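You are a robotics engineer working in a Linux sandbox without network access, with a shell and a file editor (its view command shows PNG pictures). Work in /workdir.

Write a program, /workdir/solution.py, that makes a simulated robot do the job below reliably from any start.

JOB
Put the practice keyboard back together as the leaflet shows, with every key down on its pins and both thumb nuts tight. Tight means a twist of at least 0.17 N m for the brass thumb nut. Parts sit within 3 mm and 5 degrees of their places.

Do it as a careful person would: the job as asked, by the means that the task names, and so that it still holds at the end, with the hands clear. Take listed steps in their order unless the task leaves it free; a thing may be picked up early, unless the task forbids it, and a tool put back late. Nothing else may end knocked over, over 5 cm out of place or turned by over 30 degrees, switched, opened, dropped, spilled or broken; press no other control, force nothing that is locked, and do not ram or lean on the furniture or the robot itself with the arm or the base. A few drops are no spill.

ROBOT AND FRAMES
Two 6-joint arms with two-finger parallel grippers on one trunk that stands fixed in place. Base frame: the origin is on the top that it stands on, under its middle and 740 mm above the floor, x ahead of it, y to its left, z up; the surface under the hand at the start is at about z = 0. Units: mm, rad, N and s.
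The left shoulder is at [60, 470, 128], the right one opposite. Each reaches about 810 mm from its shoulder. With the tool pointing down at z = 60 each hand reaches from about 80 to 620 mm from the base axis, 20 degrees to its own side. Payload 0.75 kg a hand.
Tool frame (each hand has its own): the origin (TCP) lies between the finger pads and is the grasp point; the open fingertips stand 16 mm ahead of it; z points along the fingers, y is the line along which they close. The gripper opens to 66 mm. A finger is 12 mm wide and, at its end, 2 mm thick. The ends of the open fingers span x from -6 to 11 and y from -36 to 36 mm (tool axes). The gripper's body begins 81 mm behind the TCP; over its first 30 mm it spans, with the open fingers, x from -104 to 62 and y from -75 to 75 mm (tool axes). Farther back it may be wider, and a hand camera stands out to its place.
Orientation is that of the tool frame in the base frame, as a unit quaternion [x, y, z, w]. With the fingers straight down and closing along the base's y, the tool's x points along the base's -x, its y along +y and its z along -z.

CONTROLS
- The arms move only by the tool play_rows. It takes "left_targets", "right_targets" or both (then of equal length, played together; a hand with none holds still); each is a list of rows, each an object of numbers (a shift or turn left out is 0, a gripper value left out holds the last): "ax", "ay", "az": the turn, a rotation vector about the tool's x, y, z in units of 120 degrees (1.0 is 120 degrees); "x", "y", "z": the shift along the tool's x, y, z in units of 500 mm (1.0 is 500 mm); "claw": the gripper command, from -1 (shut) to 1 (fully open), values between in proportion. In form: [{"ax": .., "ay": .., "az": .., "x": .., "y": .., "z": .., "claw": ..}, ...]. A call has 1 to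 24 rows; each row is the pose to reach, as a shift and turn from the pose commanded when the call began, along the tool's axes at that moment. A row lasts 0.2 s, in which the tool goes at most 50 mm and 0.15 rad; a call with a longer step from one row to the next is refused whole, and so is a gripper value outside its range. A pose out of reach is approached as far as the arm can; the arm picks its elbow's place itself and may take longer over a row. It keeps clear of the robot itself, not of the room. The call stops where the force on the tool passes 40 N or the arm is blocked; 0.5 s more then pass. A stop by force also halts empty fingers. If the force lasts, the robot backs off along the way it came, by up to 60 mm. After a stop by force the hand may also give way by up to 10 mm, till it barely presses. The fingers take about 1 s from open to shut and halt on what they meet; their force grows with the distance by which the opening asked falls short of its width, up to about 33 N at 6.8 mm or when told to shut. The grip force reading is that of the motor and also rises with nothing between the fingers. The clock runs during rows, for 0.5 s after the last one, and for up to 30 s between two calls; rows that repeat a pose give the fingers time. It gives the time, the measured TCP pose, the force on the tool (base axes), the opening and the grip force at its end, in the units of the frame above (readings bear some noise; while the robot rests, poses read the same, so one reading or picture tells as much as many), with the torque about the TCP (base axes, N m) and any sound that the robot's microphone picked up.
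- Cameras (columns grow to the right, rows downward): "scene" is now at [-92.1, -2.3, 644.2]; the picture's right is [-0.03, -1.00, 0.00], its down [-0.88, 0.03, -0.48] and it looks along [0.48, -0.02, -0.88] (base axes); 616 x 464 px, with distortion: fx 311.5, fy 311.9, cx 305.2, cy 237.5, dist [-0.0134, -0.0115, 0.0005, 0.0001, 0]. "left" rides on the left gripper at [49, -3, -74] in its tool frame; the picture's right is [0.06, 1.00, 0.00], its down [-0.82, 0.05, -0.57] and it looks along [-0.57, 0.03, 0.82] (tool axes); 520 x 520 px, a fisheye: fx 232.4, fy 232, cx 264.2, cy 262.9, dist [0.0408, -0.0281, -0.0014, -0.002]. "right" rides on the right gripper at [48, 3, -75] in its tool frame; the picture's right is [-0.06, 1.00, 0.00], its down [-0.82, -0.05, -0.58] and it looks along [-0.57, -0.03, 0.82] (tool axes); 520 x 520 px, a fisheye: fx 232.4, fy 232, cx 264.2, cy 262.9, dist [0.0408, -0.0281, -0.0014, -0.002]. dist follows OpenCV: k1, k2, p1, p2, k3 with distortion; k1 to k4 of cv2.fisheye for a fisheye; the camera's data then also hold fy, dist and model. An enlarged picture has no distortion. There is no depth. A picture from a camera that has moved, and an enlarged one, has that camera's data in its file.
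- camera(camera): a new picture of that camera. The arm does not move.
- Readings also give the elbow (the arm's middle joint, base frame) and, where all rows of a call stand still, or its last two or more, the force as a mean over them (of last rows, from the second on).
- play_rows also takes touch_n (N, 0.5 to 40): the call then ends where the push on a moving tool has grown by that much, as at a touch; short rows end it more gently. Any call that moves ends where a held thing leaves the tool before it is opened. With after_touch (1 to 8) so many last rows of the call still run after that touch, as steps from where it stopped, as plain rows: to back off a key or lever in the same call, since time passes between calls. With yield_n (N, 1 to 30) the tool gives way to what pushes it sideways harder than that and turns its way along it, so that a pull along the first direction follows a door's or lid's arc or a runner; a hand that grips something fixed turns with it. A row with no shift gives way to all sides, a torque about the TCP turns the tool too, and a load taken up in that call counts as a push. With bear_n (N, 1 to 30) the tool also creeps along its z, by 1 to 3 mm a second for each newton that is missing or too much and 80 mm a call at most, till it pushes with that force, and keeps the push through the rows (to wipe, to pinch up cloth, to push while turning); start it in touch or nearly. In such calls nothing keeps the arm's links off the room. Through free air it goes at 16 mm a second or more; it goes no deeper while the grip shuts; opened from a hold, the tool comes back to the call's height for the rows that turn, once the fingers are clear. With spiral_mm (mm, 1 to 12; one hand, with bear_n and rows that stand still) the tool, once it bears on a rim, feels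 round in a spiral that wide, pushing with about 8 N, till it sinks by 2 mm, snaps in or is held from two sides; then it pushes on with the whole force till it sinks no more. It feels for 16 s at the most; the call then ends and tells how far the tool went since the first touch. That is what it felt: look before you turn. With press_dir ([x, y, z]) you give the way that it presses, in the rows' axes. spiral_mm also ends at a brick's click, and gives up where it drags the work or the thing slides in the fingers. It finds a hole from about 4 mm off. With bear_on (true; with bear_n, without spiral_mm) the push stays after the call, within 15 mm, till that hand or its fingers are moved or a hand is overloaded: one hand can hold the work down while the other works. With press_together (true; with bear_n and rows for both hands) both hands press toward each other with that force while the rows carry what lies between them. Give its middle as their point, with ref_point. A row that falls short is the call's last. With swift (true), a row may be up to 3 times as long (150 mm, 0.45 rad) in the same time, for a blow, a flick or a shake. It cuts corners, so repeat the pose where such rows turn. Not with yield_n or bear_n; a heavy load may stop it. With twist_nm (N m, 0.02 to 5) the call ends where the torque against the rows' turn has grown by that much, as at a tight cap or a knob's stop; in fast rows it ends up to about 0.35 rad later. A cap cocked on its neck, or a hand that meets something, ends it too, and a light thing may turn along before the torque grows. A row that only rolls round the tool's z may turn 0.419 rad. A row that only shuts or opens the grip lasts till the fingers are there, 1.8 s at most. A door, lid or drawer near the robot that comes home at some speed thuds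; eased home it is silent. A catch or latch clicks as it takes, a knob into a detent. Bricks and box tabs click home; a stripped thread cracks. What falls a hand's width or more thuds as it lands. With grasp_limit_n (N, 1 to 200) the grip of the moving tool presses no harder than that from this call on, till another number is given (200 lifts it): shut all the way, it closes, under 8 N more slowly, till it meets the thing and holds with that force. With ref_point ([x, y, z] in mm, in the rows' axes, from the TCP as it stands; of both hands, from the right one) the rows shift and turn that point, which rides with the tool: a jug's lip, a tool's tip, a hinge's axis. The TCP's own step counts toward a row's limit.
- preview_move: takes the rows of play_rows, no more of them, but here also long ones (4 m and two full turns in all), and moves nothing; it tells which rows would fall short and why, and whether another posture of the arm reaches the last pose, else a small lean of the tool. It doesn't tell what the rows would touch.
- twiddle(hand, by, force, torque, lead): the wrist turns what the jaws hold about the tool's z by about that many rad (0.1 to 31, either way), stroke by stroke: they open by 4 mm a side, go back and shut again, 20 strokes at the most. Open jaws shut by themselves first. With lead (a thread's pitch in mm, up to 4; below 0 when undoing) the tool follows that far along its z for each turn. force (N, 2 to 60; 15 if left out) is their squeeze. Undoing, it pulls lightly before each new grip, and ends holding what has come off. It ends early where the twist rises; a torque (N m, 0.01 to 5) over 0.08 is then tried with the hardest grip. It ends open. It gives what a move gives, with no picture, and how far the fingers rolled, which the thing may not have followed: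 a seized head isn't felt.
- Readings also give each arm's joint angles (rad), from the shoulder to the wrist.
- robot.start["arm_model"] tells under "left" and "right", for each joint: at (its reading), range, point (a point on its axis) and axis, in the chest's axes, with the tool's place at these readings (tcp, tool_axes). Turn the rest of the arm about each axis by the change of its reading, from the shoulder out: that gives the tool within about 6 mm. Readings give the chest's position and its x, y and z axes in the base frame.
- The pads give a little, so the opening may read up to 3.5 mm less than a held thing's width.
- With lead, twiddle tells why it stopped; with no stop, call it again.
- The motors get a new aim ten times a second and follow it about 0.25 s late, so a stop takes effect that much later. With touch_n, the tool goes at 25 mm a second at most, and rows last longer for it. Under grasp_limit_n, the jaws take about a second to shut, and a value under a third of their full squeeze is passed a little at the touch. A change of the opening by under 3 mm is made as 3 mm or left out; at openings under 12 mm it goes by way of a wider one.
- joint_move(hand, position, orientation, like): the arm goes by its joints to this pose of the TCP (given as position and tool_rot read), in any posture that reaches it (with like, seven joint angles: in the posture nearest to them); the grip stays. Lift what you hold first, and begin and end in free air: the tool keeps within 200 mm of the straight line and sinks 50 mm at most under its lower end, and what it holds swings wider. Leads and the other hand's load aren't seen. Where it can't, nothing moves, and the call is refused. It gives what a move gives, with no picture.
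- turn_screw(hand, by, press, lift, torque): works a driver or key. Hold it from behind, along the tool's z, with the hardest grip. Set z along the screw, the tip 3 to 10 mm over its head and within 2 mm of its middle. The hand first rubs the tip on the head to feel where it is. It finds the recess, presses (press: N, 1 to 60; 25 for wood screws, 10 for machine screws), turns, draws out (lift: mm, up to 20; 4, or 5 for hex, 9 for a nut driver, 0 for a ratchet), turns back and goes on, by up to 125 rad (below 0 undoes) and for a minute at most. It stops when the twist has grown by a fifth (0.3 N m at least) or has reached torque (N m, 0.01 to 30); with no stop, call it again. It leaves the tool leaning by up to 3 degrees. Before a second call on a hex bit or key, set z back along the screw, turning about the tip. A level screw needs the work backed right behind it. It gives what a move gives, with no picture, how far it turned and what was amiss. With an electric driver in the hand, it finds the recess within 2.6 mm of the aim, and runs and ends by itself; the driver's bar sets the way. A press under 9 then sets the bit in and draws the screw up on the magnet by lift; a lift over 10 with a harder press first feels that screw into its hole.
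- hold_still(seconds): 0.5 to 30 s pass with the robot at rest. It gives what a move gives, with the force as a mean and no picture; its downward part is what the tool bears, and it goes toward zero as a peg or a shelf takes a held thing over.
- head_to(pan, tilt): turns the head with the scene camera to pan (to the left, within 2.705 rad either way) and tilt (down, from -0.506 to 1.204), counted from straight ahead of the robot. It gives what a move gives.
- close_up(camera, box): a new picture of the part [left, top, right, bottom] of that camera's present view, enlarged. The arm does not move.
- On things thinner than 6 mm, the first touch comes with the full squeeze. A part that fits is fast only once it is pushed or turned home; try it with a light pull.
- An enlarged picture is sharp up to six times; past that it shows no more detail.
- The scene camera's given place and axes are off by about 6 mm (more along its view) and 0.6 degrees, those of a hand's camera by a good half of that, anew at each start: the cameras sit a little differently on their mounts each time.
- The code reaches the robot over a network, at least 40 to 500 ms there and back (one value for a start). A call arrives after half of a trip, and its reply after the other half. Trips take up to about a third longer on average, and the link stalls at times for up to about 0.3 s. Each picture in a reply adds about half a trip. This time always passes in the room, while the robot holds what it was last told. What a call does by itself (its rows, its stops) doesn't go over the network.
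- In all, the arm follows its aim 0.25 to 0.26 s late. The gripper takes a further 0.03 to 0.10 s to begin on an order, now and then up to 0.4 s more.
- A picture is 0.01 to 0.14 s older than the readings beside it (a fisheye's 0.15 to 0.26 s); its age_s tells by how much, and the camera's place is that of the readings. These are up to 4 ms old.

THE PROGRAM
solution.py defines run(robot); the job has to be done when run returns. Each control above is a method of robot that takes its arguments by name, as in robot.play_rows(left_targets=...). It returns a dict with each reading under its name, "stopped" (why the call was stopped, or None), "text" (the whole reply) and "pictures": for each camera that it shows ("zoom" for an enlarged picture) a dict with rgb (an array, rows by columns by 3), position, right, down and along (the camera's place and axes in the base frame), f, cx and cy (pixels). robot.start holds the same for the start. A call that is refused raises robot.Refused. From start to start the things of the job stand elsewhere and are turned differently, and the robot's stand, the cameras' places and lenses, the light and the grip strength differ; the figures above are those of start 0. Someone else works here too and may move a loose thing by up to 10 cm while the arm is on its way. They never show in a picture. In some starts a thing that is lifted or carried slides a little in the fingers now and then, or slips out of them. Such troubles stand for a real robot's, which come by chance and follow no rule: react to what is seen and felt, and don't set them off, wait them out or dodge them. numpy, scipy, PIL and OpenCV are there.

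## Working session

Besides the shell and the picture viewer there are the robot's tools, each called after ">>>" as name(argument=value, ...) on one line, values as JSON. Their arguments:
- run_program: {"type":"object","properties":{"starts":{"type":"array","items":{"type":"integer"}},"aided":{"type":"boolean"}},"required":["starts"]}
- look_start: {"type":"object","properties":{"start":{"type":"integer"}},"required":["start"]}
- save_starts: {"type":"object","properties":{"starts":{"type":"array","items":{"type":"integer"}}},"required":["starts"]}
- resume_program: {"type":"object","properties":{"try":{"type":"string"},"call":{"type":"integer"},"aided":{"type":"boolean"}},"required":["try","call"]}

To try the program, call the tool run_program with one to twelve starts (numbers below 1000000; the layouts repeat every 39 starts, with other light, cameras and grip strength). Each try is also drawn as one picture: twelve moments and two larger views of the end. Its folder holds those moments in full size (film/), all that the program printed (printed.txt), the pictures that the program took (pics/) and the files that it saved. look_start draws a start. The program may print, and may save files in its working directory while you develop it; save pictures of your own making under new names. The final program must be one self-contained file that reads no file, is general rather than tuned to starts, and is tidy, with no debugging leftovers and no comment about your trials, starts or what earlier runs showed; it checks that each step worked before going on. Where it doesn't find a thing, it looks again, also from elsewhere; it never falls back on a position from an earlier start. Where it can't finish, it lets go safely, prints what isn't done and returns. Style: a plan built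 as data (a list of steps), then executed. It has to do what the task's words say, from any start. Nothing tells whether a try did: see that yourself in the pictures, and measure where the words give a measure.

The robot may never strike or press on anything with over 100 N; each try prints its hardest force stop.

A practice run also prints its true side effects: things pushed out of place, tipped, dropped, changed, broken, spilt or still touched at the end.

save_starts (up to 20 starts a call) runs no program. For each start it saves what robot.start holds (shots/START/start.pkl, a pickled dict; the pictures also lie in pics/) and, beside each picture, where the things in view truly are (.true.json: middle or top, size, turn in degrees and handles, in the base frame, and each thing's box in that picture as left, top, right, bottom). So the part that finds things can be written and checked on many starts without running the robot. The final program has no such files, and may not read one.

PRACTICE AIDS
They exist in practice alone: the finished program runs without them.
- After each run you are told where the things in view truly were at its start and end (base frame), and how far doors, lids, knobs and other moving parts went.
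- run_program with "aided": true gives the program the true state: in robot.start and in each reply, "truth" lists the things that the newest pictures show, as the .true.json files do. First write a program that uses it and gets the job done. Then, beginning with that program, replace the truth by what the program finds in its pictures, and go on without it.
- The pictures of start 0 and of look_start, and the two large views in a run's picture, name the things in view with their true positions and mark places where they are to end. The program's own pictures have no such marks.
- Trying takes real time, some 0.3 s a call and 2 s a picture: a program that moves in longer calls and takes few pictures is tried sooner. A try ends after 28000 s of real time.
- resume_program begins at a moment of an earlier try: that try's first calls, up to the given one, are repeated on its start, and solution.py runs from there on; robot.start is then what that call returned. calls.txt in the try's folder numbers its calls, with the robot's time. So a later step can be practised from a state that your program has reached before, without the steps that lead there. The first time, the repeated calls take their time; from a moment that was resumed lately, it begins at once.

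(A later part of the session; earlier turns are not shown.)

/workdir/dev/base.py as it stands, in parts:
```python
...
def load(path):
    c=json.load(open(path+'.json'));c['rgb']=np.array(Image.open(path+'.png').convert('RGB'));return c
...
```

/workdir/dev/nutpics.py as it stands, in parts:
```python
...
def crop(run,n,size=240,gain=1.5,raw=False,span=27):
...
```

View /workdir/pics/end037.png

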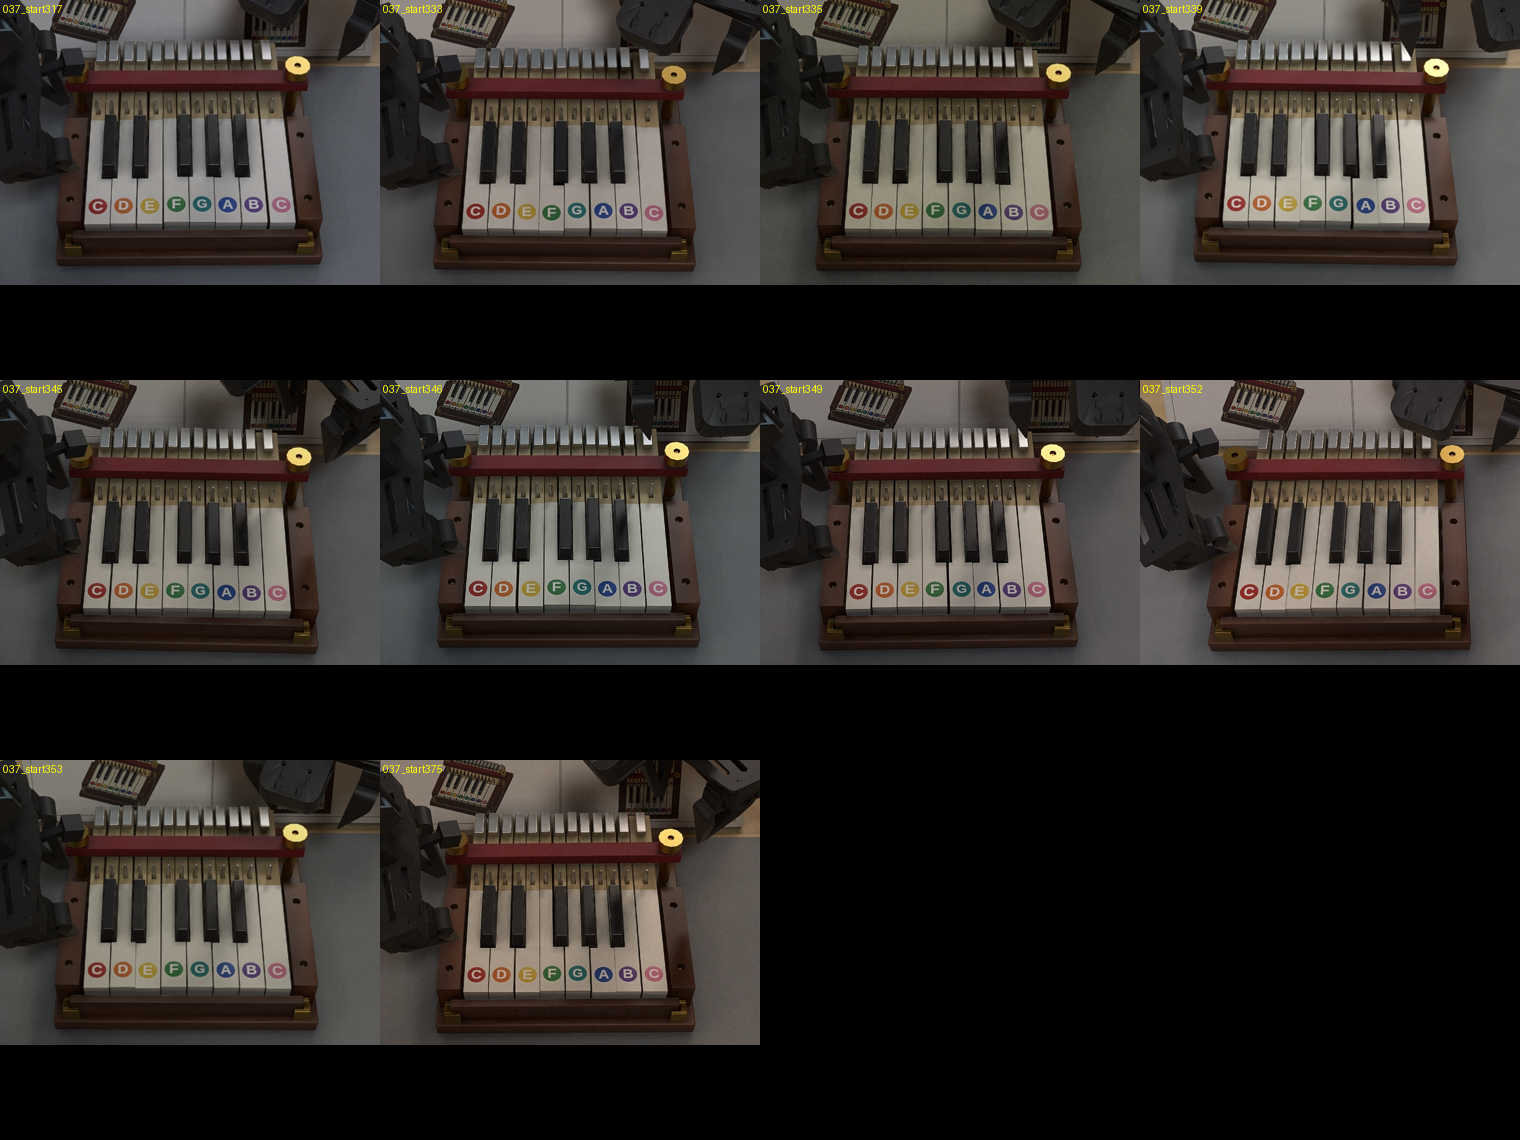

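```bash
cd /workdir; cat > /tmp/endn.py <<'EOF'
import glob, os, sys, json
from PIL import Image, ImageDraw
runs = sys.argv[2:]
cells = []
for r in runs:
    d = f'runs/{r}/pics'
    fs = sorted(glob.glob(d + '/*.png'), key=lambda f: int(os.path.basename(f).split('_')[0]))
    for side in ('left', 'right'):
        cells.append((r[4:] + ' ' + side, [f for f in fs if side in f][-1]))
W = 300
im = Image.new('RGB', (W * 5, W * ((len(cells) + 4) // 5)))
for i, (r, f) in enumerate(cells):
    p = Image.open(f).convert('RGB').crop((170, 170, 360, 360)).resize((W, W), Image.LANCZOS)
    p = p.point(lambda v: min(255, int(255 * (v / 255) ** 0.7)))
    im.paste(p, (W * (i % 5), W * (i // 5)))
    ImageDraw.Draw(im).text((W * (i % 5) + 3, W * (i // 5) + 3), r + ' ' + os.path.basename(f), fill=(255, 255, 0))
im.save(sys.argv[1])
EOF
python /tmp/endn.py pics/endn037.png $(ls runs | grep ^037); sed -n 2190,2245p solution.py
```

```text
# --------------------------------------------------------------- tightening

# Half a stroke in rad and the thread's pitch in mm; the twist in N m that a nut gets, and the least that will do
# where the fingers slide round it under that; the force in N with which the other hand holds the frame down.
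STROKE, LEAD, FULL_TWIST, ENOUGH_TWIST, HOLD_DOWN = 2.7, 1.0, 0.28, 0.22, 6.0


def hold_frame(bench, arm):
    """Sets a hand's fingertips on the cheek at its side, so that the frame neither slides nor turns along."""

    def tool(above):
        spot = apply(bench.frame, (CHEEK_X, SIDE_Y * arm.chain.sign, BASE_TOP + CHEEK.bounds[1, 2] + above))
        return arm.pointing(spot, TIP[2] + 1.5, 22, arm.chain.sign * STROKE)

    bench.travel(arm, tool(40))
    bench.sight_frame(bench.look(arm))
    arm.grip(0)
    for above in (22, 12, 5):
        arm.glide(tool(above))
    arm.glide(tool(0), press=HOLD_DOWN)
    if apart(arm.pose(), tool(0))[0] > 6:
        raise Trouble(f'the {arm.side} hand missed the cheek')


class Screwing:
    """Runs a nut down its stud, stroke by stroke; its height counts from the rail."""

    def __init__(self, bench, place):
        self.bench, self.place, self.nut = bench, place, bench.seated(place)
        self.arm = bench.arm_beside(place.pose[:3, 3])
        self.idle_twists, self.wanted = [0.06], FULL_TWIST

    @property
    def height(self):
        return self.nut.at[2, 3] - self.place.pose[2, 3] + THREAD

    def tool(self, above=0.0):
        """The tool's pose over the nut at the start of a stroke, as upright as the arm's reach allows."""
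        head = apply(self.nut.T, NUT_HEAD) + above * Z
        for tilt in np.arange(0, 20, 0.5):
            T = self.arm.pointing(head, TIP[2] - 2, tilt, self.arm.chain.sign * STROKE)
            if self.arm.room(T) > 0.3:
                return T
        raise Trouble(f'the {self.place.name} is out of reach')

    def look(self):
        view = self.bench.look(self.arm)
        self.bench.sight_frame(view, without=self.nut)
        if self.bench.sight([view] + self.bench.glance(self.nut), self.nut, spread((0.7, 0.7, 1.5), 0.5)) < 0.3:
            raise Trouble(f'the {self.place.name} is not made out on its stud')
        self.nut.at = shifted(self.place.pose, (self.height - THREAD) * Z)

    def come_down(self):
        self.bench.travel(self.arm, self.tool(45))
        self.arm.grip(NUT_WIDTH + 14)
        self.arm.glide(self.tool(30))
```

View /workdir/pics/endn037.png

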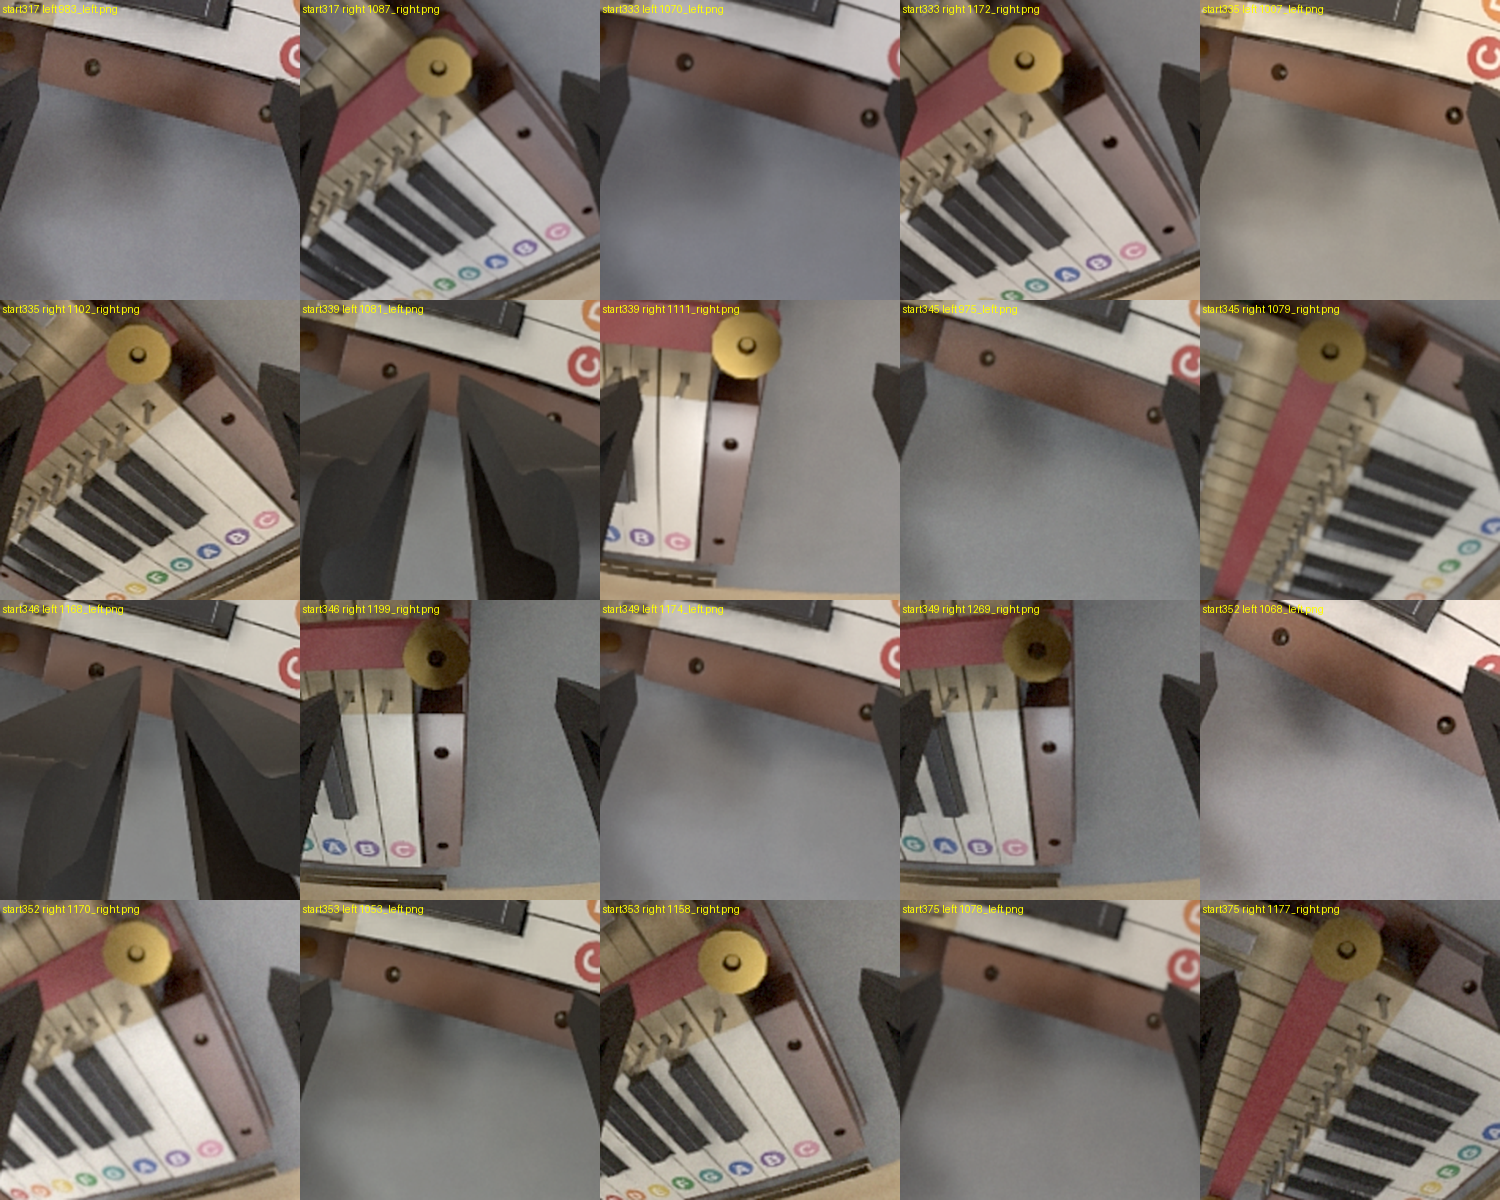

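```bash
cd /workdir; cp solution.py solution_final_037.py; md5sum solution.py runs/037_start317/solution.py
cat > dev/undo_test.py <<'EOF'
import numpy as np
def run(robot):
    r = robot.start
    side = min(('left', 'right'), key=lambda s: abs(r[s + '_finger_gap'] - 20) + (100 if r[s + '_grasp_force'] < 10 else 0))
    print(side, 'gap', r[side + '_finger_gap'], 'grip', r[side + '_grasp_force'], 'twist at the end of the tightening', r[side + '_wrist_torque'][2])
    def roll(a):
        return robot.play_rows(**{side + '_targets': [{'az': a / np.radians(120)}]})[side + '_wrist_torque'][2]
    print('undoing', [roll(-0.02) for _ in range(45)])
    robot.play_rows(**{side + '_targets': [{'claw': 0.2}] * 4})
    print('free, undoing way', [roll(-0.02) for _ in range(10)])
    print('free, tightening way', [roll(0.02) for _ in range(14)])
EOF
cat > /tmp/ends.py <<'EOF'
import sys
for r in sys.argv[1:]:
    L = [l.split() for l in open(f'runs/{r}/calls.txt') if l[0].isdigit()]
    n = [int(l[0]) for l in L]; t = [float(l[1]) for l in L]; k = [l[3] for l in L]
    out = []
    for i in range(800, len(L) - 6):
        if k[i + 1:i + 6] == ['play_rows'] * 5 and k[i + 6] == 'camera' and k[i-4:i+1] == ['play_rows'] * 5:
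            d = [round(t[j] - t[j - 1], 1) for j in range(i - 4, i + 7)]
            if max(d[:5]) < 1.65 and d[5] > d[4] + 0.3:
                out.append((n[i], d))
    print(r)
    for o in out: print('   ', o)
EOF
python /tmp/ends.py $(ls runs | grep ^037)
```

```text
4171ca79b7866bf49f8a68088c82d2b6  solution.py
4171ca79b7866bf49f8a68088c82d2b6  runs/037_start317/solution.py
037_start317
    (915, [1.0, 1.0, 1.0, 1.1, 1.0, 1.6, 1.8, 2.4, 2.6, 2.2, 0.3])
    (1020, [1.0, 1.0, 1.0, 1.0, 0.9, 1.8, 1.8, 2.4, 2.6, 2.1, 0.3])
037_start333
    (1001, [1.0, 0.8, 0.9, 0.8, 0.8, 1.4, 1.7, 2.2, 2.4, 2.1, 0.1])
    (1104, [0.8, 0.9, 0.8, 0.8, 0.8, 1.9, 1.6, 2.3, 2.4, 2.0, 0.2])
037_start335
    (942, [0.8, 0.9, 0.8, 0.7, 0.8, 1.4, 1.5, 2.2, 2.4, 2.0, 0.0])
    (1038, [1.2, 0.8, 0.8, 0.7, 0.8, 1.4, 1.5, 2.2, 2.4, 2.0, 0.0])
037_start339
    (893, [0.9, 0.9, 0.9, 0.8, 0.9, 1.5, 1.7, 2.3, 2.4, 2.1, 0.2])
    (1044, [0.9, 0.9, 0.8, 0.9, 0.9, 1.9, 1.7, 2.2, 2.5, 2.1, 0.2])
037_start345
    (909, [0.7, 0.8, 0.8, 0.7, 0.8, 1.3, 1.6, 2.2, 2.3, 2.0, 0.0])
    (1014, [0.8, 0.7, 0.8, 0.7, 0.8, 1.4, 1.5, 2.2, 2.3, 2.0, 0.1])
037_start346
    (988, [0.8, 0.8, 0.8, 0.8, 0.8, 1.4, 1.7, 2.2, 2.4, 2.0, 0.1])
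    (1132, [0.8, 0.8, 0.8, 0.8, 0.9, 1.4, 1.6, 2.2, 2.4, 2.1, 0.0])
037_start349
    (1102, [1.1, 1.0, 1.1, 1.0, 1.0, 1.7, 1.8, 2.5, 2.6, 2.3, 0.3])
    (1199, [1.0, 1.0, 1.1, 1.0, 1.1, 1.6, 1.9, 2.4, 2.7, 2.2, 0.4])
037_start352
    (997, [0.9, 1.0, 0.9, 0.9, 0.9, 1.5, 1.7, 2.4, 2.5, 2.0, 0.3])
    (1100, [0.9, 1.0, 0.9, 0.9, 0.9, 2.3, 2.2, 2.3, 2.5, 2.2, 0.1])
037_start353
    (984, [0.8, 0.9, 0.9, 0.9, 0.8, 1.5, 1.7, 2.3, 2.4, 2.1, 0.2])
    (1090, [1.2, 0.9, 0.9, 0.9, 0.8, 2.4, 1.6, 2.3, 2.5, 2.1, 0.1])
037_start375
    (1009, [1.1, 1.2, 1.1, 1.1, 1.1, 1.7, 1.9, 2.6, 2.8, 2.3, 0.4])
    (1109, [1.1, 1.1, 1.1, 1.1, 1.1, 1.7, 2.0, 2.5, 2.8, 2.3, 0.4])
```

```bash
cd /workdir; cp dev/undo_test.py solution.py
```

```text
(no output)
```

>>> resume_program(try="037_start346", call=1132)

```text
start 346: the program ran to its end; ended at 2029 s after 70 calls; force stops 0; side effects: kb cheek0 is still touched; kb nut1 is still touched; picture: runs/038_start346/film.png
truly, at the start (base frame, mm): red-dot piano key middle [431.0, 242.0, 22.0], turned 180.0 degrees; orange-dot piano key middle [485.0, -282.0, 22.0], turned 0.0 degrees; yellow-dot piano key middle [327.0, -282.0, 22.0], turned 0.0 degrees; green-dot piano key middle [480.0, 242.0, 22.0], turned 180.0 degrees; teal-dot piano key middle [336.0, 242.0, 22.0], turned 180.0 degrees; blue-dot piano key middle [379.0, -282.0, 22.0], turned 0.0 degrees; purple-dot piano key middle [392.0, 242.0, 22.0], turned 180.0 degrees; pink-dot piano key middle [433.0, -282.0, 22.0], turned 0.0 degrees; black piano key middle [290.0, 217.0, 24.0], turned 180.0 degrees; black piano key middle [247.0, 217.0, 24.0], turned 180.0 degrees; black piano key middle [136.0, 251.0, 21.0], turned 145.0 degrees; black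 piano key middle [282.0, -257.0, 24.0], turned 0.0 degrees; black piano key middle [237.0, -257.0, 24.0], turned 0.0 degrees; cheek block middle [453.0, 432.0, 23.0], turned 39.0 degrees; cheek block middle [425.0, -428.0, 25.0], turned -90.0 degrees; front slat middle [185.0, -20.0, 21.0], turned -90.0 degrees
truly, at the end (base frame, mm): red-dot piano key middle [384.0, 63.0, 54.0], turned -90.0 degrees; orange-dot piano key middle [384.0, 40.0, 54.0], turned -90.0 degrees; yellow-dot piano key middle [384.0, 15.0, 54.0], turned -90.0 degrees; green-dot piano key middle [386.0, -8.0, 54.0], turned -90.0 degrees; teal-dot piano key middle [386.0, -32.0, 54.0], turned -90.0 degrees; blue-dot piano key middle [384.0, -55.0, 54.0], turned -90.0 degrees; purple-dot piano key middle [384.0, -78.0, 54.0], turned -90.0 degrees; pink-dot piano key middle [384.0, -102.0, 54.0], turned -90.0 degrees; black piano key middle [409.0, 25.0, 56.0], turned -90.0 degrees; black piano key middle [409.0, 53.0, 56.0], turned -90.0 degrees; black piano key middle [408.0, -69.0, 56.0], turned -89.0 degrees; black piano key middle [409.0, -16.0, 56.0], turned -90.0 degrees; black piano key middle [410.0, -43.0, 56.0], turned -90.0 degrees; cheek block middle [334.0, 88.0, 45.0], turned -90.0 degrees; cheek block middle [335.0, -127.0, 45.0], turned 90.0 degrees; front slat middle [266.0, -19.0, 41.0], turned 90.0 degrees
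right gap 21.6 grip 23.0 twist at the end of the tightening -0.11
undoing [-0.31, -0.29, -0.28, -0.27, -0.23, -0.22, -0.23, -0.2, -0.17, -0.19, -0.15, -0.13, -0.11, -0.11, -0.1, -0.11, -0.13, -0.11, -0.12, -0.09, -0.05, -0.12, -0.11, -0.1, -0.1, -0.07, -0.11, -0.1, -0.07, -0.1, -0.11, -0.09, -0.11, -0.12, -0.14, -0.09, -0.09, -0.11, -0.15, -0.12, -0.09, -0.11, -0.11, -0.05, -0.14]
free, undoing way [-0.14, -0.18, -0.16, -0.13, -0.2, -0.1, -0.09, -0.12, -0.1, -0.12]
free, tightening way [0.02, 0.07, 0.07, 0.15, 0.09, 0.04, 0.07, 0.06, 0.08, 0.09, 0.11, 0.09, 0.06, 0.05]
```

>>> resume_program(try="037_start317", call=915)

```text
start 317: the program ran to its end; ended at 1814 s after 70 calls; force stops 0; side effects: kb cheek1 is still touched; picture: runs/039_start317/film.png
truly, at the start (base frame, mm): red-dot piano key middle [431.0, 242.0, 22.0], turned 180.0 degrees; orange-dot piano key middle [485.0, -282.0, 22.0], turned 0.0 degrees; yellow-dot piano key middle [327.0, -282.0, 22.0], turned 0.0 degrees; green-dot piano key middle [480.0, 242.0, 22.0], turned 180.0 degrees; teal-dot piano key middle [336.0, 242.0, 22.0], turned -180.0 degrees; blue-dot piano key middle [379.0, -282.0, 22.0], turned 0.0 degrees; purple-dot piano key middle [392.0, 242.0, 22.0], turned -180.0 degrees; pink-dot piano key middle [433.0, -282.0, 22.0], turned 0.0 degrees; black piano key middle [290.0, 217.0, 24.0], turned -180.0 degrees; black piano key middle [247.0, 217.0, 24.0], turned 180.0 degrees; black piano key middle [118.0, 202.0, 21.0], turned 103.0 degrees; black piano key middle [282.0, -257.0, 24.0], turned 0.0 degrees; black piano key middle [177.0, -249.0, 24.0], turned 15.0 degrees; cheek block middle [425.0, 388.0, 25.0], turned -90.0 degrees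; cheek block middle [425.0, -428.0, 25.0], turned -90.0 degrees; front slat middle [185.0, -20.0, 21.0], turned -90.0 degrees
truly, at the end (base frame, mm): red-dot piano key middle [383.0, 63.0, 54.0], turned -90.0 degrees; orange-dot piano key middle [384.0, 39.0, 54.0], turned -90.0 degrees; yellow-dot piano key middle [384.0, 15.0, 54.0], turned -90.0 degrees; green-dot piano key middle [386.0, -8.0, 54.0], turned -90.0 degrees; teal-dot piano key middle [386.0, -32.0, 54.0], turned -90.0 degrees; blue-dot piano key middle [385.0, -54.0, 54.0], turned -90.0 degrees; purple-dot piano key middle [385.0, -78.0, 54.0], turned -90.0 degrees; pink-dot piano key middle [385.0, -102.0, 54.0], turned -90.0 degrees; black piano key middle [409.0, -69.0, 56.0], turned -90.0 degrees; black piano key middle [409.0, 54.0, 56.0], turned -90.0 degrees; black piano key middle [408.0, 26.0, 56.0], turned -90.0 degrees; black piano key middle [409.0, -16.0, 56.0], turned -90.0 degrees; black piano key middle [409.0, -43.0, 56.0], turned -90.0 degrees; cheek block middle [334.0, 87.0, 45.0], turned -90.0 degrees; cheek block middle [335.0, -127.0, 45.0], turned -90.0 degrees; front slat middle [267.0, -21.0, 41.0], turned -90.0 degrees
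left gap 22.2 grip 31.6 twist at the end of the tightening -0.06
undoing [0.02, 0.03, 0.01, 0.03, -0.05, -0.09, -0.16, -0.21, -0.21, -0.25, -0.27, -0.24, -0.23, -0.21, -0.22, -0.2, -0.14, -0.19, -0.12, -0.16, -0.13, -0.12, -0.11, -0.12, -0.1, -0.12, -0.09, -0.1, -0.1, -0.1, -0.09, -0.08, -0.11, -0.07, -0.09, -0.06, -0.08, -0.1, -0.02, 0.01, 0.0, -0.05, -0.06, -0.04, -0.01]
free, undoing way [-0.09, -0.05, 0.01, 0.0, 0.02, 0.0, 0.01, 0.03, 0.01, 0.02]
free, tightening way [0.03, 0.04, 0.04, 0.1, 0.08, 0.07, 0.06, 0.07, 0.05, 0.04, 0.03, 0.06, 0.05, 0.05]
```

```bash
cd /workdir; cp solution_final_037.py solution.py; grep -n "def bear_down" -A14 solution.py; grep -n "def _run" -A28 solution.py; cat nutlog; ./nutlog 035_start214 035_start224 035_start226 2>/dev/null | cut -c1-330 | tail -40; sed -n 1128,1140p runs/037_start346/calls.txt; head -3 runs/038_start346/calls.txt;  tail -75 runs/038_start346/calls.txt | head -12; ls -la --time-style=full-iso runs/038_start346 runs/039_start317
```

```text
1195:    def bear_down(self, force):
1196-        """Stays where it is, and bears down with this force in N."""
1197-        self.play([self._command(self.q) - force * self.chain.jacobian(self.q)[1][2] / STIFFNESS])
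1198-
1199-    @property
1200-    def rolled(self):
1201-        """How far the tool is told to turn about its z, the way that tightens a nut."""
1202-        return -self.chain.sign * self.aim[5]
1203-
1204-    @property
1205-    def twist(self):
1206-        return self.reply[self.side + '_wrist_torque'][2]
1207-
1208-    @property
1209-    def squeeze(self):
1116:    def _run(self, rows, **options):
1117-        """Plays rows and tells why they were stopped, if they were; both arms then hold the poses that they read."""
1118-        reply = self.robot.play_rows(**{self.side + '_targets': rows}, **options)
1119-        for arm in (self, self.other):
1120-            arm._read(reply)
1121-            if reply['stopped']:
1122-                arm._take_aim(arm.q - 0.2 * arm._sag(arm.q))
1123-        return reply['stopped']
1124-
1125-    def _take_aim(self, aim):
1126-        """Notes a command that is only roughly known."""
1127-        self.aim, self.lag[:, 0] = aim, 0
1128-        self.lag_doubt += np.diag([0.005, 0]) ** 2
1129-
1130-    def _command(self, q):
1131-        return q - self._sag(q) - self.lag[:, 0]
1132-
1133-    def play(self, aims):
1134-        """Plays these joint commands, with as many rows between them as their distance needs."""
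1135-        path = [self.aim]
1136-        for aim in aims:
1137-            start, count = path[-1], 0
1138-            while True:
1139-                count += 1
1140-                steps = np.linspace(start, aim, count + 1)
1141-                poses = [self.chain.pose(q) for q in steps]
1142-                if not any(beyond(a, b, (40, 8)) for a, b in zip(poses, poses[1:])):
1143-                    break
1144-                count += count // 3
#!/bin/bash
python - "$@" <<'P'
import sys,re
for run in sys.argv[1:]:
    print('#####',run);out=''
    on=False
    for l in open(f'/workdir/runs/{run}/log.txt'):
        w=l.split()
        if 'found thumb' in l: print(' '.join(w))
        if '==' in l: on='nut' in l
        if not on or len(w)<2: continue
        t=re.sub(r'\s+',' ',l.strip())
        if w[1]=='==': out+='\n'+t+'\n  '
        elif w[1]=='TROUBLE': out+='\n  '+t[:130]
        elif w[1]=='seen' or w[1]=='SEATED': out+=w[1][:2]+t[t.index('['):].replace('[ ','[')+' '
        elif w[1]=='NUT': out+='\n  h'+w[2]+' '+re.sub(r'(\.\d)\d',r'\1',t[t.index('['):])+' '
        elif w[1]=='stroke': out+=t[t.index('stroke')+6:].replace('False','-')
        elif w[1]=='pull': out+=' '+w[3]
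        elif w[1]=='route': out+='R'+w[5]+' '
    print(out)
P
  h4.66 [ 0.5 -0.4 1.5 -0.1 0.1 -0.5] [405.1 -26.6 0.2]  - 2.70 0.03 21.8 12.0 [0.6, -0.6, -0.8]
  h4.16 [ 0.1 -0.5 1.8 -0.2 0.3 -0.6] [404.9 -26.8 0.2 ]  - 2.70 0.03 21.8 11.3 [-2.4, -3.0, -3.7]
  h3.13 [ 1.0 1.3 2.2 0.1 0.2 -0.6] [404.4 -27.3 0.5 ]  - 2.70 0.07 21.8 11.2 [0.5, 0.1, -4.4]
  h2.39 [ 0.7 -0.0 -0.7 -0.2 -0.3 -0.4] [405.0 -27.1 0.4]  - 2.35 0.09 21.4 17.3 [2.3, 0.8, 0.2]
  h1.65 [ 0.6 1.1 0.2 -0.0 -0.0 -0.7 ] [404.8 -27.4 0.1]  - 2.35 0.1 22.6 27.7 [3.6, 2.3, -0.3]
  h0.59 [ 0.7 0.5 1.7 -0.2 0.1 -0.5] [404.8 -27.9 0.1]  True -1.96 -0.12 22.6 28.9 [-1.3, -0.6, 0.4] 0.24 0.24 0.24 0.17 0.17 0.20 0.22 0.16 0.18 0.14 0.14 0.15 0.07 0.10 0.06
  h0.42 [-0.5 1.9 3.4 -0.1 0.0 0.1] [404.8 -27.4 0.2]  True -2.65 -0.16 23.0 28.8 [0.2, 0.8, -0.6] 0.12 0.19 0.17 0.18 0.15 0.17 0.10 0.07 0.10 0.02
  h0.73 [ 0.4 0.2 0.7 0.0 -0.1 0.4] [405.2 -27.2 0.3 ]  True -2.68 -0.17 23.0 28.4 [-0.9, 1.4, 1.0] 0.21 0.20 0.18 0.14 0.20 0.12 0.14 0.14 0.12 0.12 0.10 0.07 0.06
  h0.64 [ 0.5 0.1 1.5 0.0 -0.0 0.0] [404.8 -26.9 0.3]  True -2.66 -0.19 23.0 28.8 [-0.1, -0.1, 0.3] 0.11 0.22 0.18 0.18 0.15 0.10 0.14 0.13 0.09 0.10 0.07 0.01
  h0.47 [ 1.0 1. 5.5 0.3 -0.3 0.1] [404.4 -27.0 0.5]  True -2.13 -0.07 21.4 24.9 [0.3, -0.8, -1.1] 0.26 0.27 0.24
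  h0.48 [ -2.1 -4.6 38.7 1.1 -0.8 -34.5] [404.9 -27.1 0.2] 
##### 035_start226
421 found thumb nut 0.59 [281. 349. 16.] [-0.01 -0. 1. ]
424 found thumb nut 0.54 [ 313. -422. 15.] [-0. 0. 1.]
2102 found thumb nut 0.61 [217. 395. 15.] [-0. -0. 1.]

2067 == seating the left thumb nut t 1382.1 call 787
  R0.0 R0.0 R0.0 R0.0 se[-0.33 0.98 35.64] se[-0.63 -0.72 13.6 ] se[-0.38 -0.31 3.71] se[0.47 -0.24 1.11] SE[-0.03 -0.09 0.62] [0.57] 
2177 == seating the right thumb nut t 1468.7 call 845
  R0.0 R0.0 se[-3.19 2.94 34.81] se[-1.19 0.42 11.45] se[-0.5 -0.04 1.75] se[-0.83 0.17 1.32] SE[-0.06 0.1 0.77] [0.67] 
2276 == tightening the left thumb nut t 1540.3 call 892
  
  h6.88 [-0.1 -1.1 29.9 -0.1 -0.0 -0.0] [403.9 -14.2 -1.0]  - 2.70 0.13 21.6 12.3 [2.1, -2.2, 2.4]
  h5.98 [-0. -0.1 1.7 -0.0 -0.0 -0.6] [405.2 -14.0 -0.2]  - 2.70 0.07 21.6 14.3 [2.6, -2.2, 3.0]
  h5.25 [ 1.7 -0.6 3.2 -0.5 -0.6 -0.3] [404.1 -14.3 -0.3]  - 2.70 0.08 21.6 16.0 [5.3, -5.3, 7.1]
  h4.42 [ 0.5 -0.4 -1.5 0.1 -0.2 -0.9 ] [403.6 -13.8 -0.6]  - 2.70 0.02 21.6 12.8 [-1.1, 1.4, 0.6]
  h3.54 [ 0.5 -0.7 -1.5 0.0 -0.2 -0.6] [404.1 -14.0 -0.6 ]  - 2.70 0.09 21.8 14.0 [-3.4, 4.3, 0.2]
  h2.46 [-0.1 -0.0 -1.0 0.3 0.1 -0.8] [404.1 -13.9 -0.3]  - 2.70 0.07 22.1 17.0 [-1.3, -0.2, 0.1]
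  h1.28 [-0.2 0.3 -1.0 0.5 0.1 -1.0] [404.3 -14.0 -0.1]  True 2.28 -0.13 21.3 29.4 [-2.1, 2.4, -0.5] 0.12 0.37 0.36
  h1.03 [-3.3 3.6 34.9 -1.3 -0.5 73.6 ] [403.1 -13.4 0.1 ] 
2705 == tightening the right thumb nut t 1691.1 call 975
  
  h6.93 [ 3.8 1.5 33.5 0.3 -0.4 -0.1] [402.1 -15.0 -0.8]  - 2.70 0.08 23.0 19.1 [-2.6, -3.4, -0.2]
  h6.03 [ 1.0 0.0 -1.9 -0.1 0.5 -0.4] [401.5 -14.9 -1.1]  - 2.70 0.07 21.6 14.7 [3.1, 1.2, 0.1]
  h5.17 [ 0.7 2.2 -0.4 0.1 0.6 -0.8] [401.8 -15.0 -0.9]  - 2.70 0.06 21.6 14.3 [1.0, -0.3, 1.2]
  h4.26 [-0.1 -0.8 1.2 -0.4 0.0 -0.4] [400.5 -15.4 -0.8]  - 2.70 0.08 21.6 13.7 [-1.2, -1.5, 0.5]
  h3.29 [ 0.4 -0.4 2.7 -0.4 -0.1 -0.4] [400.1 -15.2 -1.0]  - 2.70 0.06 21.6 15.3 [-0.6, -1.1, -5.7]
  h2.77 [-0.3 -0.3 1.2 0.0 0.0 -0.3] [401.5 -14.5 -0.7]  - 2.70 0.08 21.6 12.8 [-1.0, -2.2, 0.0]
  h1.43 [ 0.3 0.4 2.9 0.2 0.2 -0.7] [400.5 -14.8 -0.7]  True 2.33 -0.02 22.1 32.3 [-2.3, 0.1, -1.6] 0.30 0.30 0.27
  h0.72 [-3.1 -4.4 37.7 -0.1 -1.2 69.8] [401.8 -15.1 -1.0] 
1128 1966.5 s play_rows
1129 1967.3 s play_rows
1130 1968.1 s play_rows
1131 1968.9 s play_rows
1132 1969.8 s play_rows
1133 1971.2 s play_rows
1134 1972.8 s play_rows
1135 1975.0 s play_rows
1136 1977.4 s play_rows
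1137 1979.5 s play_rows
1138 1979.5 s camera
1139 1980.0 s close_up
1140 1984.5 s play_rows
1 3.2 s play_rows
2 7.3 s play_rows
3 8.4 s head_to
1128 1966.5 s play_rows
1129 1967.3 s play_rows
1130 1968.1 s play_rows
1131 1968.9 s play_rows
1132 1969.8 s play_rows
1133 1970.5 s play_rows
1134 1971.4 s play_rows
1135 1972.2 s play_rows
1136 1973.0 s play_rows
1137 1973.8 s play_rows
1138 1974.6 s play_rows
1139 1975.4 s play_rows
runs/038_start346:
total 1344
drwxr-xr-x  3 agent agent    4096 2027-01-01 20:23:46.870680541 +0000 .
drwxr-xr-x 88 agent agent    4096 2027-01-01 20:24:25.354682164 +0000 ..
-rw-r--r--  1 agent agent   26421 1970-01-01 00:00:00.000000000 +0000 calls.txt
drwxr-xr-x  2 agent agent    4096 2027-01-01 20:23:46.858680541 +0000 film
-rw-r--r--  1 agent agent 1325797 1970-01-01 00:00:00.000000000 +0000 film.png
-rw-r--r--  1 agent agent     576 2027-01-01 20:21:59.694103757 +0000 printed.txt
-rw-r--r--  1 agent agent     710 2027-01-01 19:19:32.790262855 +0000 solution.py

runs/039_start317:
total 1292
drwxr-xr-x  3 agent agent    4096 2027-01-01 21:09:36.226796504 +0000 .
drwxr-xr-x 88 agent agent    4096 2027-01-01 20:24:25.354682164 +0000 ..
-rw-r--r--  1 agent agent   21353 1970-01-01 00:00:00.000000000 +0000 calls.txt
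drwxr-xr-x  2 agent agent    4096 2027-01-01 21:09:36.190796503 +0000 film
-rw-r--r--  1 agent agent 1273873 1970-01-01 00:00:00.000000000 +0000 film.png
-rw-r--r--  1 agent agent     560 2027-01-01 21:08:27.786793618 +0000 printed.txt
-rw-r--r--  1 agent agent     710 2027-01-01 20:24:25.362974068 +0000 solution.py
```

```bash
cd /workdir; cat > dev/knee_test.py <<'EOF'
import numpy as np
def run(robot):
    r = robot.start
    side = min(('left', 'right'), key=lambda s: abs(r[s + '_finger_gap'] - 20) + (100 if r[s + '_grasp_force'] < 10 else 0))
    q0 = r[side + '_joint angles'][6]
    print(side, 'tool', r[side + '_tool_rot'], 'q', r[side + '_joint angles'])
    def roll(a):
        p = robot.play_rows(**{side + '_targets': [{'az': a / np.radians(120)}, {'az': a / np.radians(120)}]})
        return p[side + '_wrist_torque'][2], round(p[side + '_joint angles'][6] - q0, 3), p[side + '_finger_gap'], p[side + '_grasp_force']
    def series(name, a, n):
        out = [roll(a) for _ in range(n)]
        print(name, ' '.join(f'{t:.2f}@{q:.3f}' for t, q, g, f in out), 'gap', out[0][2], out[-1][2], 'grip', out[0][3], out[-1][3])
    series('tighten', 0.01, 22)
    series('undo', -0.02, 32)
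    series('tighten', 0.02, 34)
    series('undo', -0.02, 12)
    robot.play_rows(**{side + '_targets': [{'claw': 0.2}] * 4})
    series('free undo', -0.02, 8)
    series('free tighten', 0.02, 10)
EOF
cp dev/knee_test.py solution.py
```

```text
(no output)
```

>>> resume_program(try="037_start317", call=915)

```text
start 317: the program ran to its end; ended at 1886 s after 119 calls; force stops 0; side effects: kb cheek1 is still touched; picture: runs/040_start317/film.png
truly, at the start (base frame, mm): red-dot piano key middle [431.0, 242.0, 22.0], turned 180.0 degrees; orange-dot piano key middle [485.0, -282.0, 22.0], turned 0.0 degrees; yellow-dot piano key middle [327.0, -282.0, 22.0], turned 0.0 degrees; green-dot piano key middle [480.0, 242.0, 22.0], turned 180.0 degrees; teal-dot piano key middle [336.0, 242.0, 22.0], turned -180.0 degrees; blue-dot piano key middle [379.0, -282.0, 22.0], turned 0.0 degrees; purple-dot piano key middle [392.0, 242.0, 22.0], turned -180.0 degrees; pink-dot piano key middle [433.0, -282.0, 22.0], turned 0.0 degrees; black piano key middle [290.0, 217.0, 24.0], turned -180.0 degrees; black piano key middle [247.0, 217.0, 24.0], turned 180.0 degrees; black piano key middle [118.0, 202.0, 21.0], turned 103.0 degrees; black piano key middle [282.0, -257.0, 24.0], turned 0.0 degrees; black piano key middle [177.0, -249.0, 24.0], turned 15.0 degrees; cheek block middle [425.0, 388.0, 25.0], turned -90.0 degrees; cheek block middle [425.0, -428.0, 25.0], turned -90.0 degrees; front slat middle [185.0, -20.0, 21.0], turned -90.0 degrees
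truly, at the end (base frame, mm): red-dot piano key middle [383.0, 63.0, 54.0], turned -90.0 degrees; orange-dot piano key middle [383.0, 40.0, 54.0], turned -90.0 degrees; yellow-dot piano key middle [383.0, 16.0, 54.0], turned -90.0 degrees; green-dot piano key middle [385.0, -7.0, 54.0], turned -90.0 degrees; teal-dot piano key middle [385.0, -31.0, 54.0], turned -90.0 degrees; blue-dot piano key middle [384.0, -54.0, 54.0], turned -90.0 degrees; purple-dot piano key middle [384.0, -77.0, 54.0], turned -90.0 degrees; pink-dot piano key middle [384.0, -102.0, 54.0], turned -89.0 degrees; black piano key middle [409.0, -69.0, 56.0], turned -90.0 degrees; black piano key middle [408.0, 55.0, 56.0], turned -89.0 degrees; black piano key middle [408.0, 26.0, 56.0], turned -89.0 degrees; black piano key middle [409.0, -16.0, 56.0], turned -89.0 degrees; black piano key middle [409.0, -43.0, 56.0], turned -90.0 degrees; cheek block middle [335.0, 88.0, 45.0], turned -90.0 degrees; cheek block middle [335.0, -127.0, 45.0], turned -90.0 degrees; front slat middle [266.0, -21.0, 41.0], turned -90.0 degrees
left tool [0.71, -0.704, -0.01, -0.02] q [0.81, 0.696, 0.0, 0.942, -0.038, 1.522, 2.391]
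tighten 0.13@0.007 0.32@-0.005 0.29@-0.010 0.33@-0.024 0.30@-0.030 0.29@-0.042 0.31@-0.047 0.34@-0.061 0.36@-0.073 0.30@-0.078 0.35@-0.091 0.39@-0.099 0.40@-0.112 0.42@-0.122 0.24@-0.127 0.32@-0.141 0.32@-0.147 0.36@-0.159 0.37@-0.173 0.29@-0.176 0.32@-0.192 0.32@-0.197 gap 21.8 22.2 grip 30.4 32.1
undo 0.06@-0.197 0.08@-0.181 0.01@-0.157 0.03@-0.141 -0.05@-0.122 -0.04@-0.099 -0.06@-0.084 -0.07@-0.063 -0.10@-0.045 -0.17@-0.028 -0.21@-0.009 -0.25@0.012 -0.29@0.033 -0.28@0.051 -0.32@0.073 -0.32@0.087 -0.27@0.110 -0.36@0.131 -0.28@0.147 -0.28@0.175 -0.34@0.192 -0.27@0.211 -0.25@0.234 -0.27@0.253 -0.22@0.274 -0.24@0.295 -0.20@0.311 -0.24@0.337 -0.17@0.354 -0.17@0.377 -0.13@0.393 -0.17@0.421 gap 22.2 21.4 grip 31.7 29.5
tighten 0.02@0.412 0.08@0.391 0.13@0.375 0.17@0.354 0.18@0.333 0.17@0.314 0.20@0.293 0.23@0.274 0.20@0.255 0.22@0.234 0.30@0.217 0.22@0.199 0.32@0.178 0.27@0.161 0.31@0.136 0.27@0.117 0.33@0.100 0.38@0.077 0.33@0.061 0.33@0.037 0.29@0.023 0.31@-0.002 0.32@-0.017 0.35@-0.042 0.28@-0.059 0.36@-0.077 0.37@-0.103 0.33@-0.119 0.37@-0.143 0.32@-0.159 0.35@-0.178 0.35@-0.197 0.31@-0.218 0.35@-0.239 gap 21.4 22.2 grip 28.9 31.1
undo -0.03@-0.239 0.00@-0.220 -0.07@-0.201 -0.08@-0.181 -0.07@-0.160 -0.07@-0.145 -0.09@-0.120 -0.07@-0.103 -0.13@-0.078 -0.13@-0.064 -0.16@-0.038 -0.13@-0.024 gap 22.2 21.4 grip 31.4 28.5
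free undo -0.07@0.002 -0.05@0.021 -0.04@0.040 -0.05@0.058 -0.07@0.077 -0.07@0.103 -0.09@0.122 -0.04@0.140 gap 39.4 39.4 grip 0.0 0.1
free tighten 0.04@0.133 0.08@0.110 0.09@0.089 0.07@0.073 0.06@0.047 0.07@0.032 0.08@0.012 0.05@-0.010 0.07@-0.028 0.05@-0.052 gap 39.4 39.4 grip 0.0 0.1
```

```bash
cd /workdir; cp solution_final_037.py solution.py; ls start0/pics; ls shots | head -50 | tr '\n' ' '; python - <<'EOF'
import json,glob
f=sorted(glob.glob('/workdir/shots/0/pics/*.true.json'))
print(f)
for g in f[-1:]:
    d=json.load(open(g))
    s=json.dumps(d)
    print(s[:3500])
EOF
grep -n "def fit_part" -A60 solution.py
```

```text
000_left.json
000_left.png
000_right.json
000_right.png
000_scene.json
000_scene.png
0 1 10 11 12 13 14 15 16 17 18 19 2 20 21 22 23 24 25 26 27 28 29 3 30 31 32 33 34 35 36 37 38 4 5 6 7 8 9 ['/workdir/shots/0/pics/000_left.true.json', '/workdir/shots/0/pics/000_right.true.json', '/workdir/shots/0/pics/000_scene.true.json']
{"time_s": 0.0, "things": [{"name": "red-dot piano key", "centre": [431.0, 192.0, 22.0], "size": [22.0, 220.0, 27.0], "yaw": -180.0, "tilt": 0, "foot_top_z": [8.0, 35.0], "box": [178, 172, 264, 187]}, {"name": "orange-dot piano key", "centre": [543.0, -408.0, 9.0], "size": [22.0, 220.0, 27.0], "yaw": -92.0, "tilt": 90, "foot_top_z": [-5.0, 24.0], "box": [398, 139, 477, 150]}, {"name": "yellow-dot piano key", "centre": [327.0, -332.0, 22.0], "size": [22.0, 220.0, 27.0], "yaw": 0.0, "tilt": 0, "foot_top_z": [8.0, 35.0], "box": [385, 198, 477, 211]}, {"name": "green-dot piano key", "centre": [480.0, 192.0, 22.0], "size": [22.0, 220.0, 27.0], "yaw": 180.0, "tilt": 0, "foot_top_z": [8.0, 35.0], "box": [181, 158, 265, 173]}, {"name": "teal-dot piano key", "centre": [336.0, 192.0, 22.0], "size": [22.0, 220.0, 27.0], "yaw": -180.0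, "tilt": 0, "foot_top_z": [8.0, 35.0], "box": [172, 203, 264, 218]}, {"name": "blue-dot piano key", "centre": [379.0, -332.0, 22.0], "size": [22.0, 220.0, 27.0], "yaw": 0.0, "tilt": 0, "foot_top_z": [8.0, 35.0], "box": [382, 182, 471, 194]}, {"name": "purple-dot piano key", "centre": [392.0, 192.0, 22.0], "size": [22.0, 220.0, 27.0], "yaw": -180.0, "tilt": 0, "foot_top_z": [8.0, 35.0], "box": [175, 187, 264, 199]}, {"name": "pink-dot piano key", "centre": [433.0, -332.0, 22.0], "size": [22.0, 220.0, 27.0], "yaw": 0.0, "tilt": 0, "foot_top_z": [8.0, 35.0], "box": [379, 166, 465, 180]}, {"name": "black piano key", "centre": [290.0, 167.0, 24.0], "size": [12.0, 170.0, 31.0], "yaw": -180.0, "tilt": 0, "foot_top_z": [8.0, 39.0], "box": [190, 220, 264, 231]}, {"name": "black piano key", "centre": [247.0, 167.0, 24.0], "size": [12.0, 170.0, 31.0], "yaw": 180.0, "tilt": 0, "foot_top_z": [8.0, 39.0], "box": [187, 236, 264, 247]}, {"name": "black piano key", "centre": [204.0, 167.0, 24.0], "size": [12.0, 170.0, 31.0], "yaw": 180.0, "tilt": 0, "foot_top_z": [8.0, 39.0], "box": [185, 253, 263, 264]}, {"name": "black piano key", "centre": [282.0, -307.0, 24.0], "size": [12.0, 170.0, 31.0], "yaw": 0.0, "tilt": 0, "foot_top_z": [8.0, 39.0], "box": [389, 214, 462, 228]}, {"name": "black piano key", "centre": [237.0, -307.0, 24.0], "size": [12.0, 170.0, 31.0], "yaw": 0.0, "tilt": 0, "foot_top_z": [8.0, 39.0], "box": [392, 231, 468, 244]}, {"name": "cheek block", "centre": [533.0, 255.0, 17.0], "size": [22.0, 118.0, 34.0], "yaw": 177.0, "tilt": 0, "foot_top_z": [0.0, 34.0], "box": [191, 144, 226, 160]}, {"name": "cheek block", "centre": [425.0, -478.0, 25.0], "size": [22.0, 118.0, 34.0], "yaw": -90.0, "tilt": 0, "foot_top_z": [8.0, 42.0], "box": [464, 151, 492, 194]}, {"name": "front slat",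 "centre": [185.0, -70.0, 21.0], "size": [210.0, 8.0, 26.0], "yaw": -90.0, "tilt": 0, "foot_top_z": [8.0, 34.0], "box": [282, 256, 378, 267]}]}
2164:def fit_part(bench, place):
2165-    """Seats a part and sees that it sits; one that doesn't is taken up again where the fingers can get at it."""
2166-    part, off = bench.seated(place), np.inf
2167-    if part is None:
2168-        part = fetch(bench, place)
2169-        way = Seating(bench, part, place)
2170-        way.line_up()
2171-        way.enter()
2172-        way.sink(min(release_height(bench, part, way.tool(0), part.width), place.entry - 3.5))
2173-        way.let_go()
2174-        off = inspect(bench, part, bench.look(way.arm))
2175-    if off > SEATED:
2176-        off = inspect(bench, part, bench.peer(part.middle))
2177-    if off == np.inf:
2178-        part.lose()
2179-        raise Trouble(f'the {part.kind.name} is not seen in its place')
2180-    if off > SEATED:
2181-        part.put(part.T)
2182-        if route(bench, part, place)[0] < np.inf:
2183-            raise Trouble(f'the {part.kind.name} is {off:.0f} mm off its place')
2184-        part.put(part.T, place=place)
2185-        print(f'the {place.name} seems to sit {off:.0f} mm off, and is out of reach there')
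2186-    else:
2187-        part.at = place.pose
2188-
2189-
2190-# --------------------------------------------------------------- tightening
2191-
2192-# Half a stroke in rad and the thread's pitch in mm; the twist in N m that a nut gets, and the least that will do
2193-# where the fingers slide round it under that; the force in N with which the other hand holds the frame down.
2194-STROKE, LEAD, FULL_TWIST, ENOUGH_TWIST, HOLD_DOWN = 2.7, 1.0, 0.28, 0.22, 6.0
2195-
2196-
2197-def hold_frame(bench, arm):
2198-    """Sets a hand's fingertips on the cheek at its side, so that the frame neither slides nor turns along."""
2199-
2200-    def tool(above):
2201-        spot = apply(bench.frame, (CHEEK_X, SIDE_Y * arm.chain.sign, BASE_TOP + CHEEK.bounds[1, 2] + above))
2202-        return arm.pointing(spot, TIP[2] + 1.5, 22, arm.chain.sign * STROKE)
2203-
2204-    bench.travel(arm, tool(40))
2205-    bench.sight_frame(bench.look(arm))
2206-    arm.grip(0)
2207-    for above in (22, 12, 5):
2208-        arm.glide(tool(above))
2209-    arm.glide(tool(0), press=HOLD_DOWN)
2210-    if apart(arm.pose(), tool(0))[0] > 6:
2211-        raise Trouble(f'the {arm.side} hand missed the cheek')
2212-
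2213-
2214-class Screwing:
2215-    """Runs a nut down its stud, stroke by stroke; its height counts from the rail."""
2216-
2217-    def __init__(self, bench, place):
2218-        self.bench, self.place, self.nut = bench, place, bench.seated(place)
2219-        self.arm = bench.arm_beside(place.pose[:3, 3])
2220-        self.idle_twists, self.wanted = [0.06], FULL_TWIST
2221-
2222-    @property
2223-    def height(self):
2224-        return self.nut.at[2, 3] - self.place.pose[2, 3] + THREAD
```

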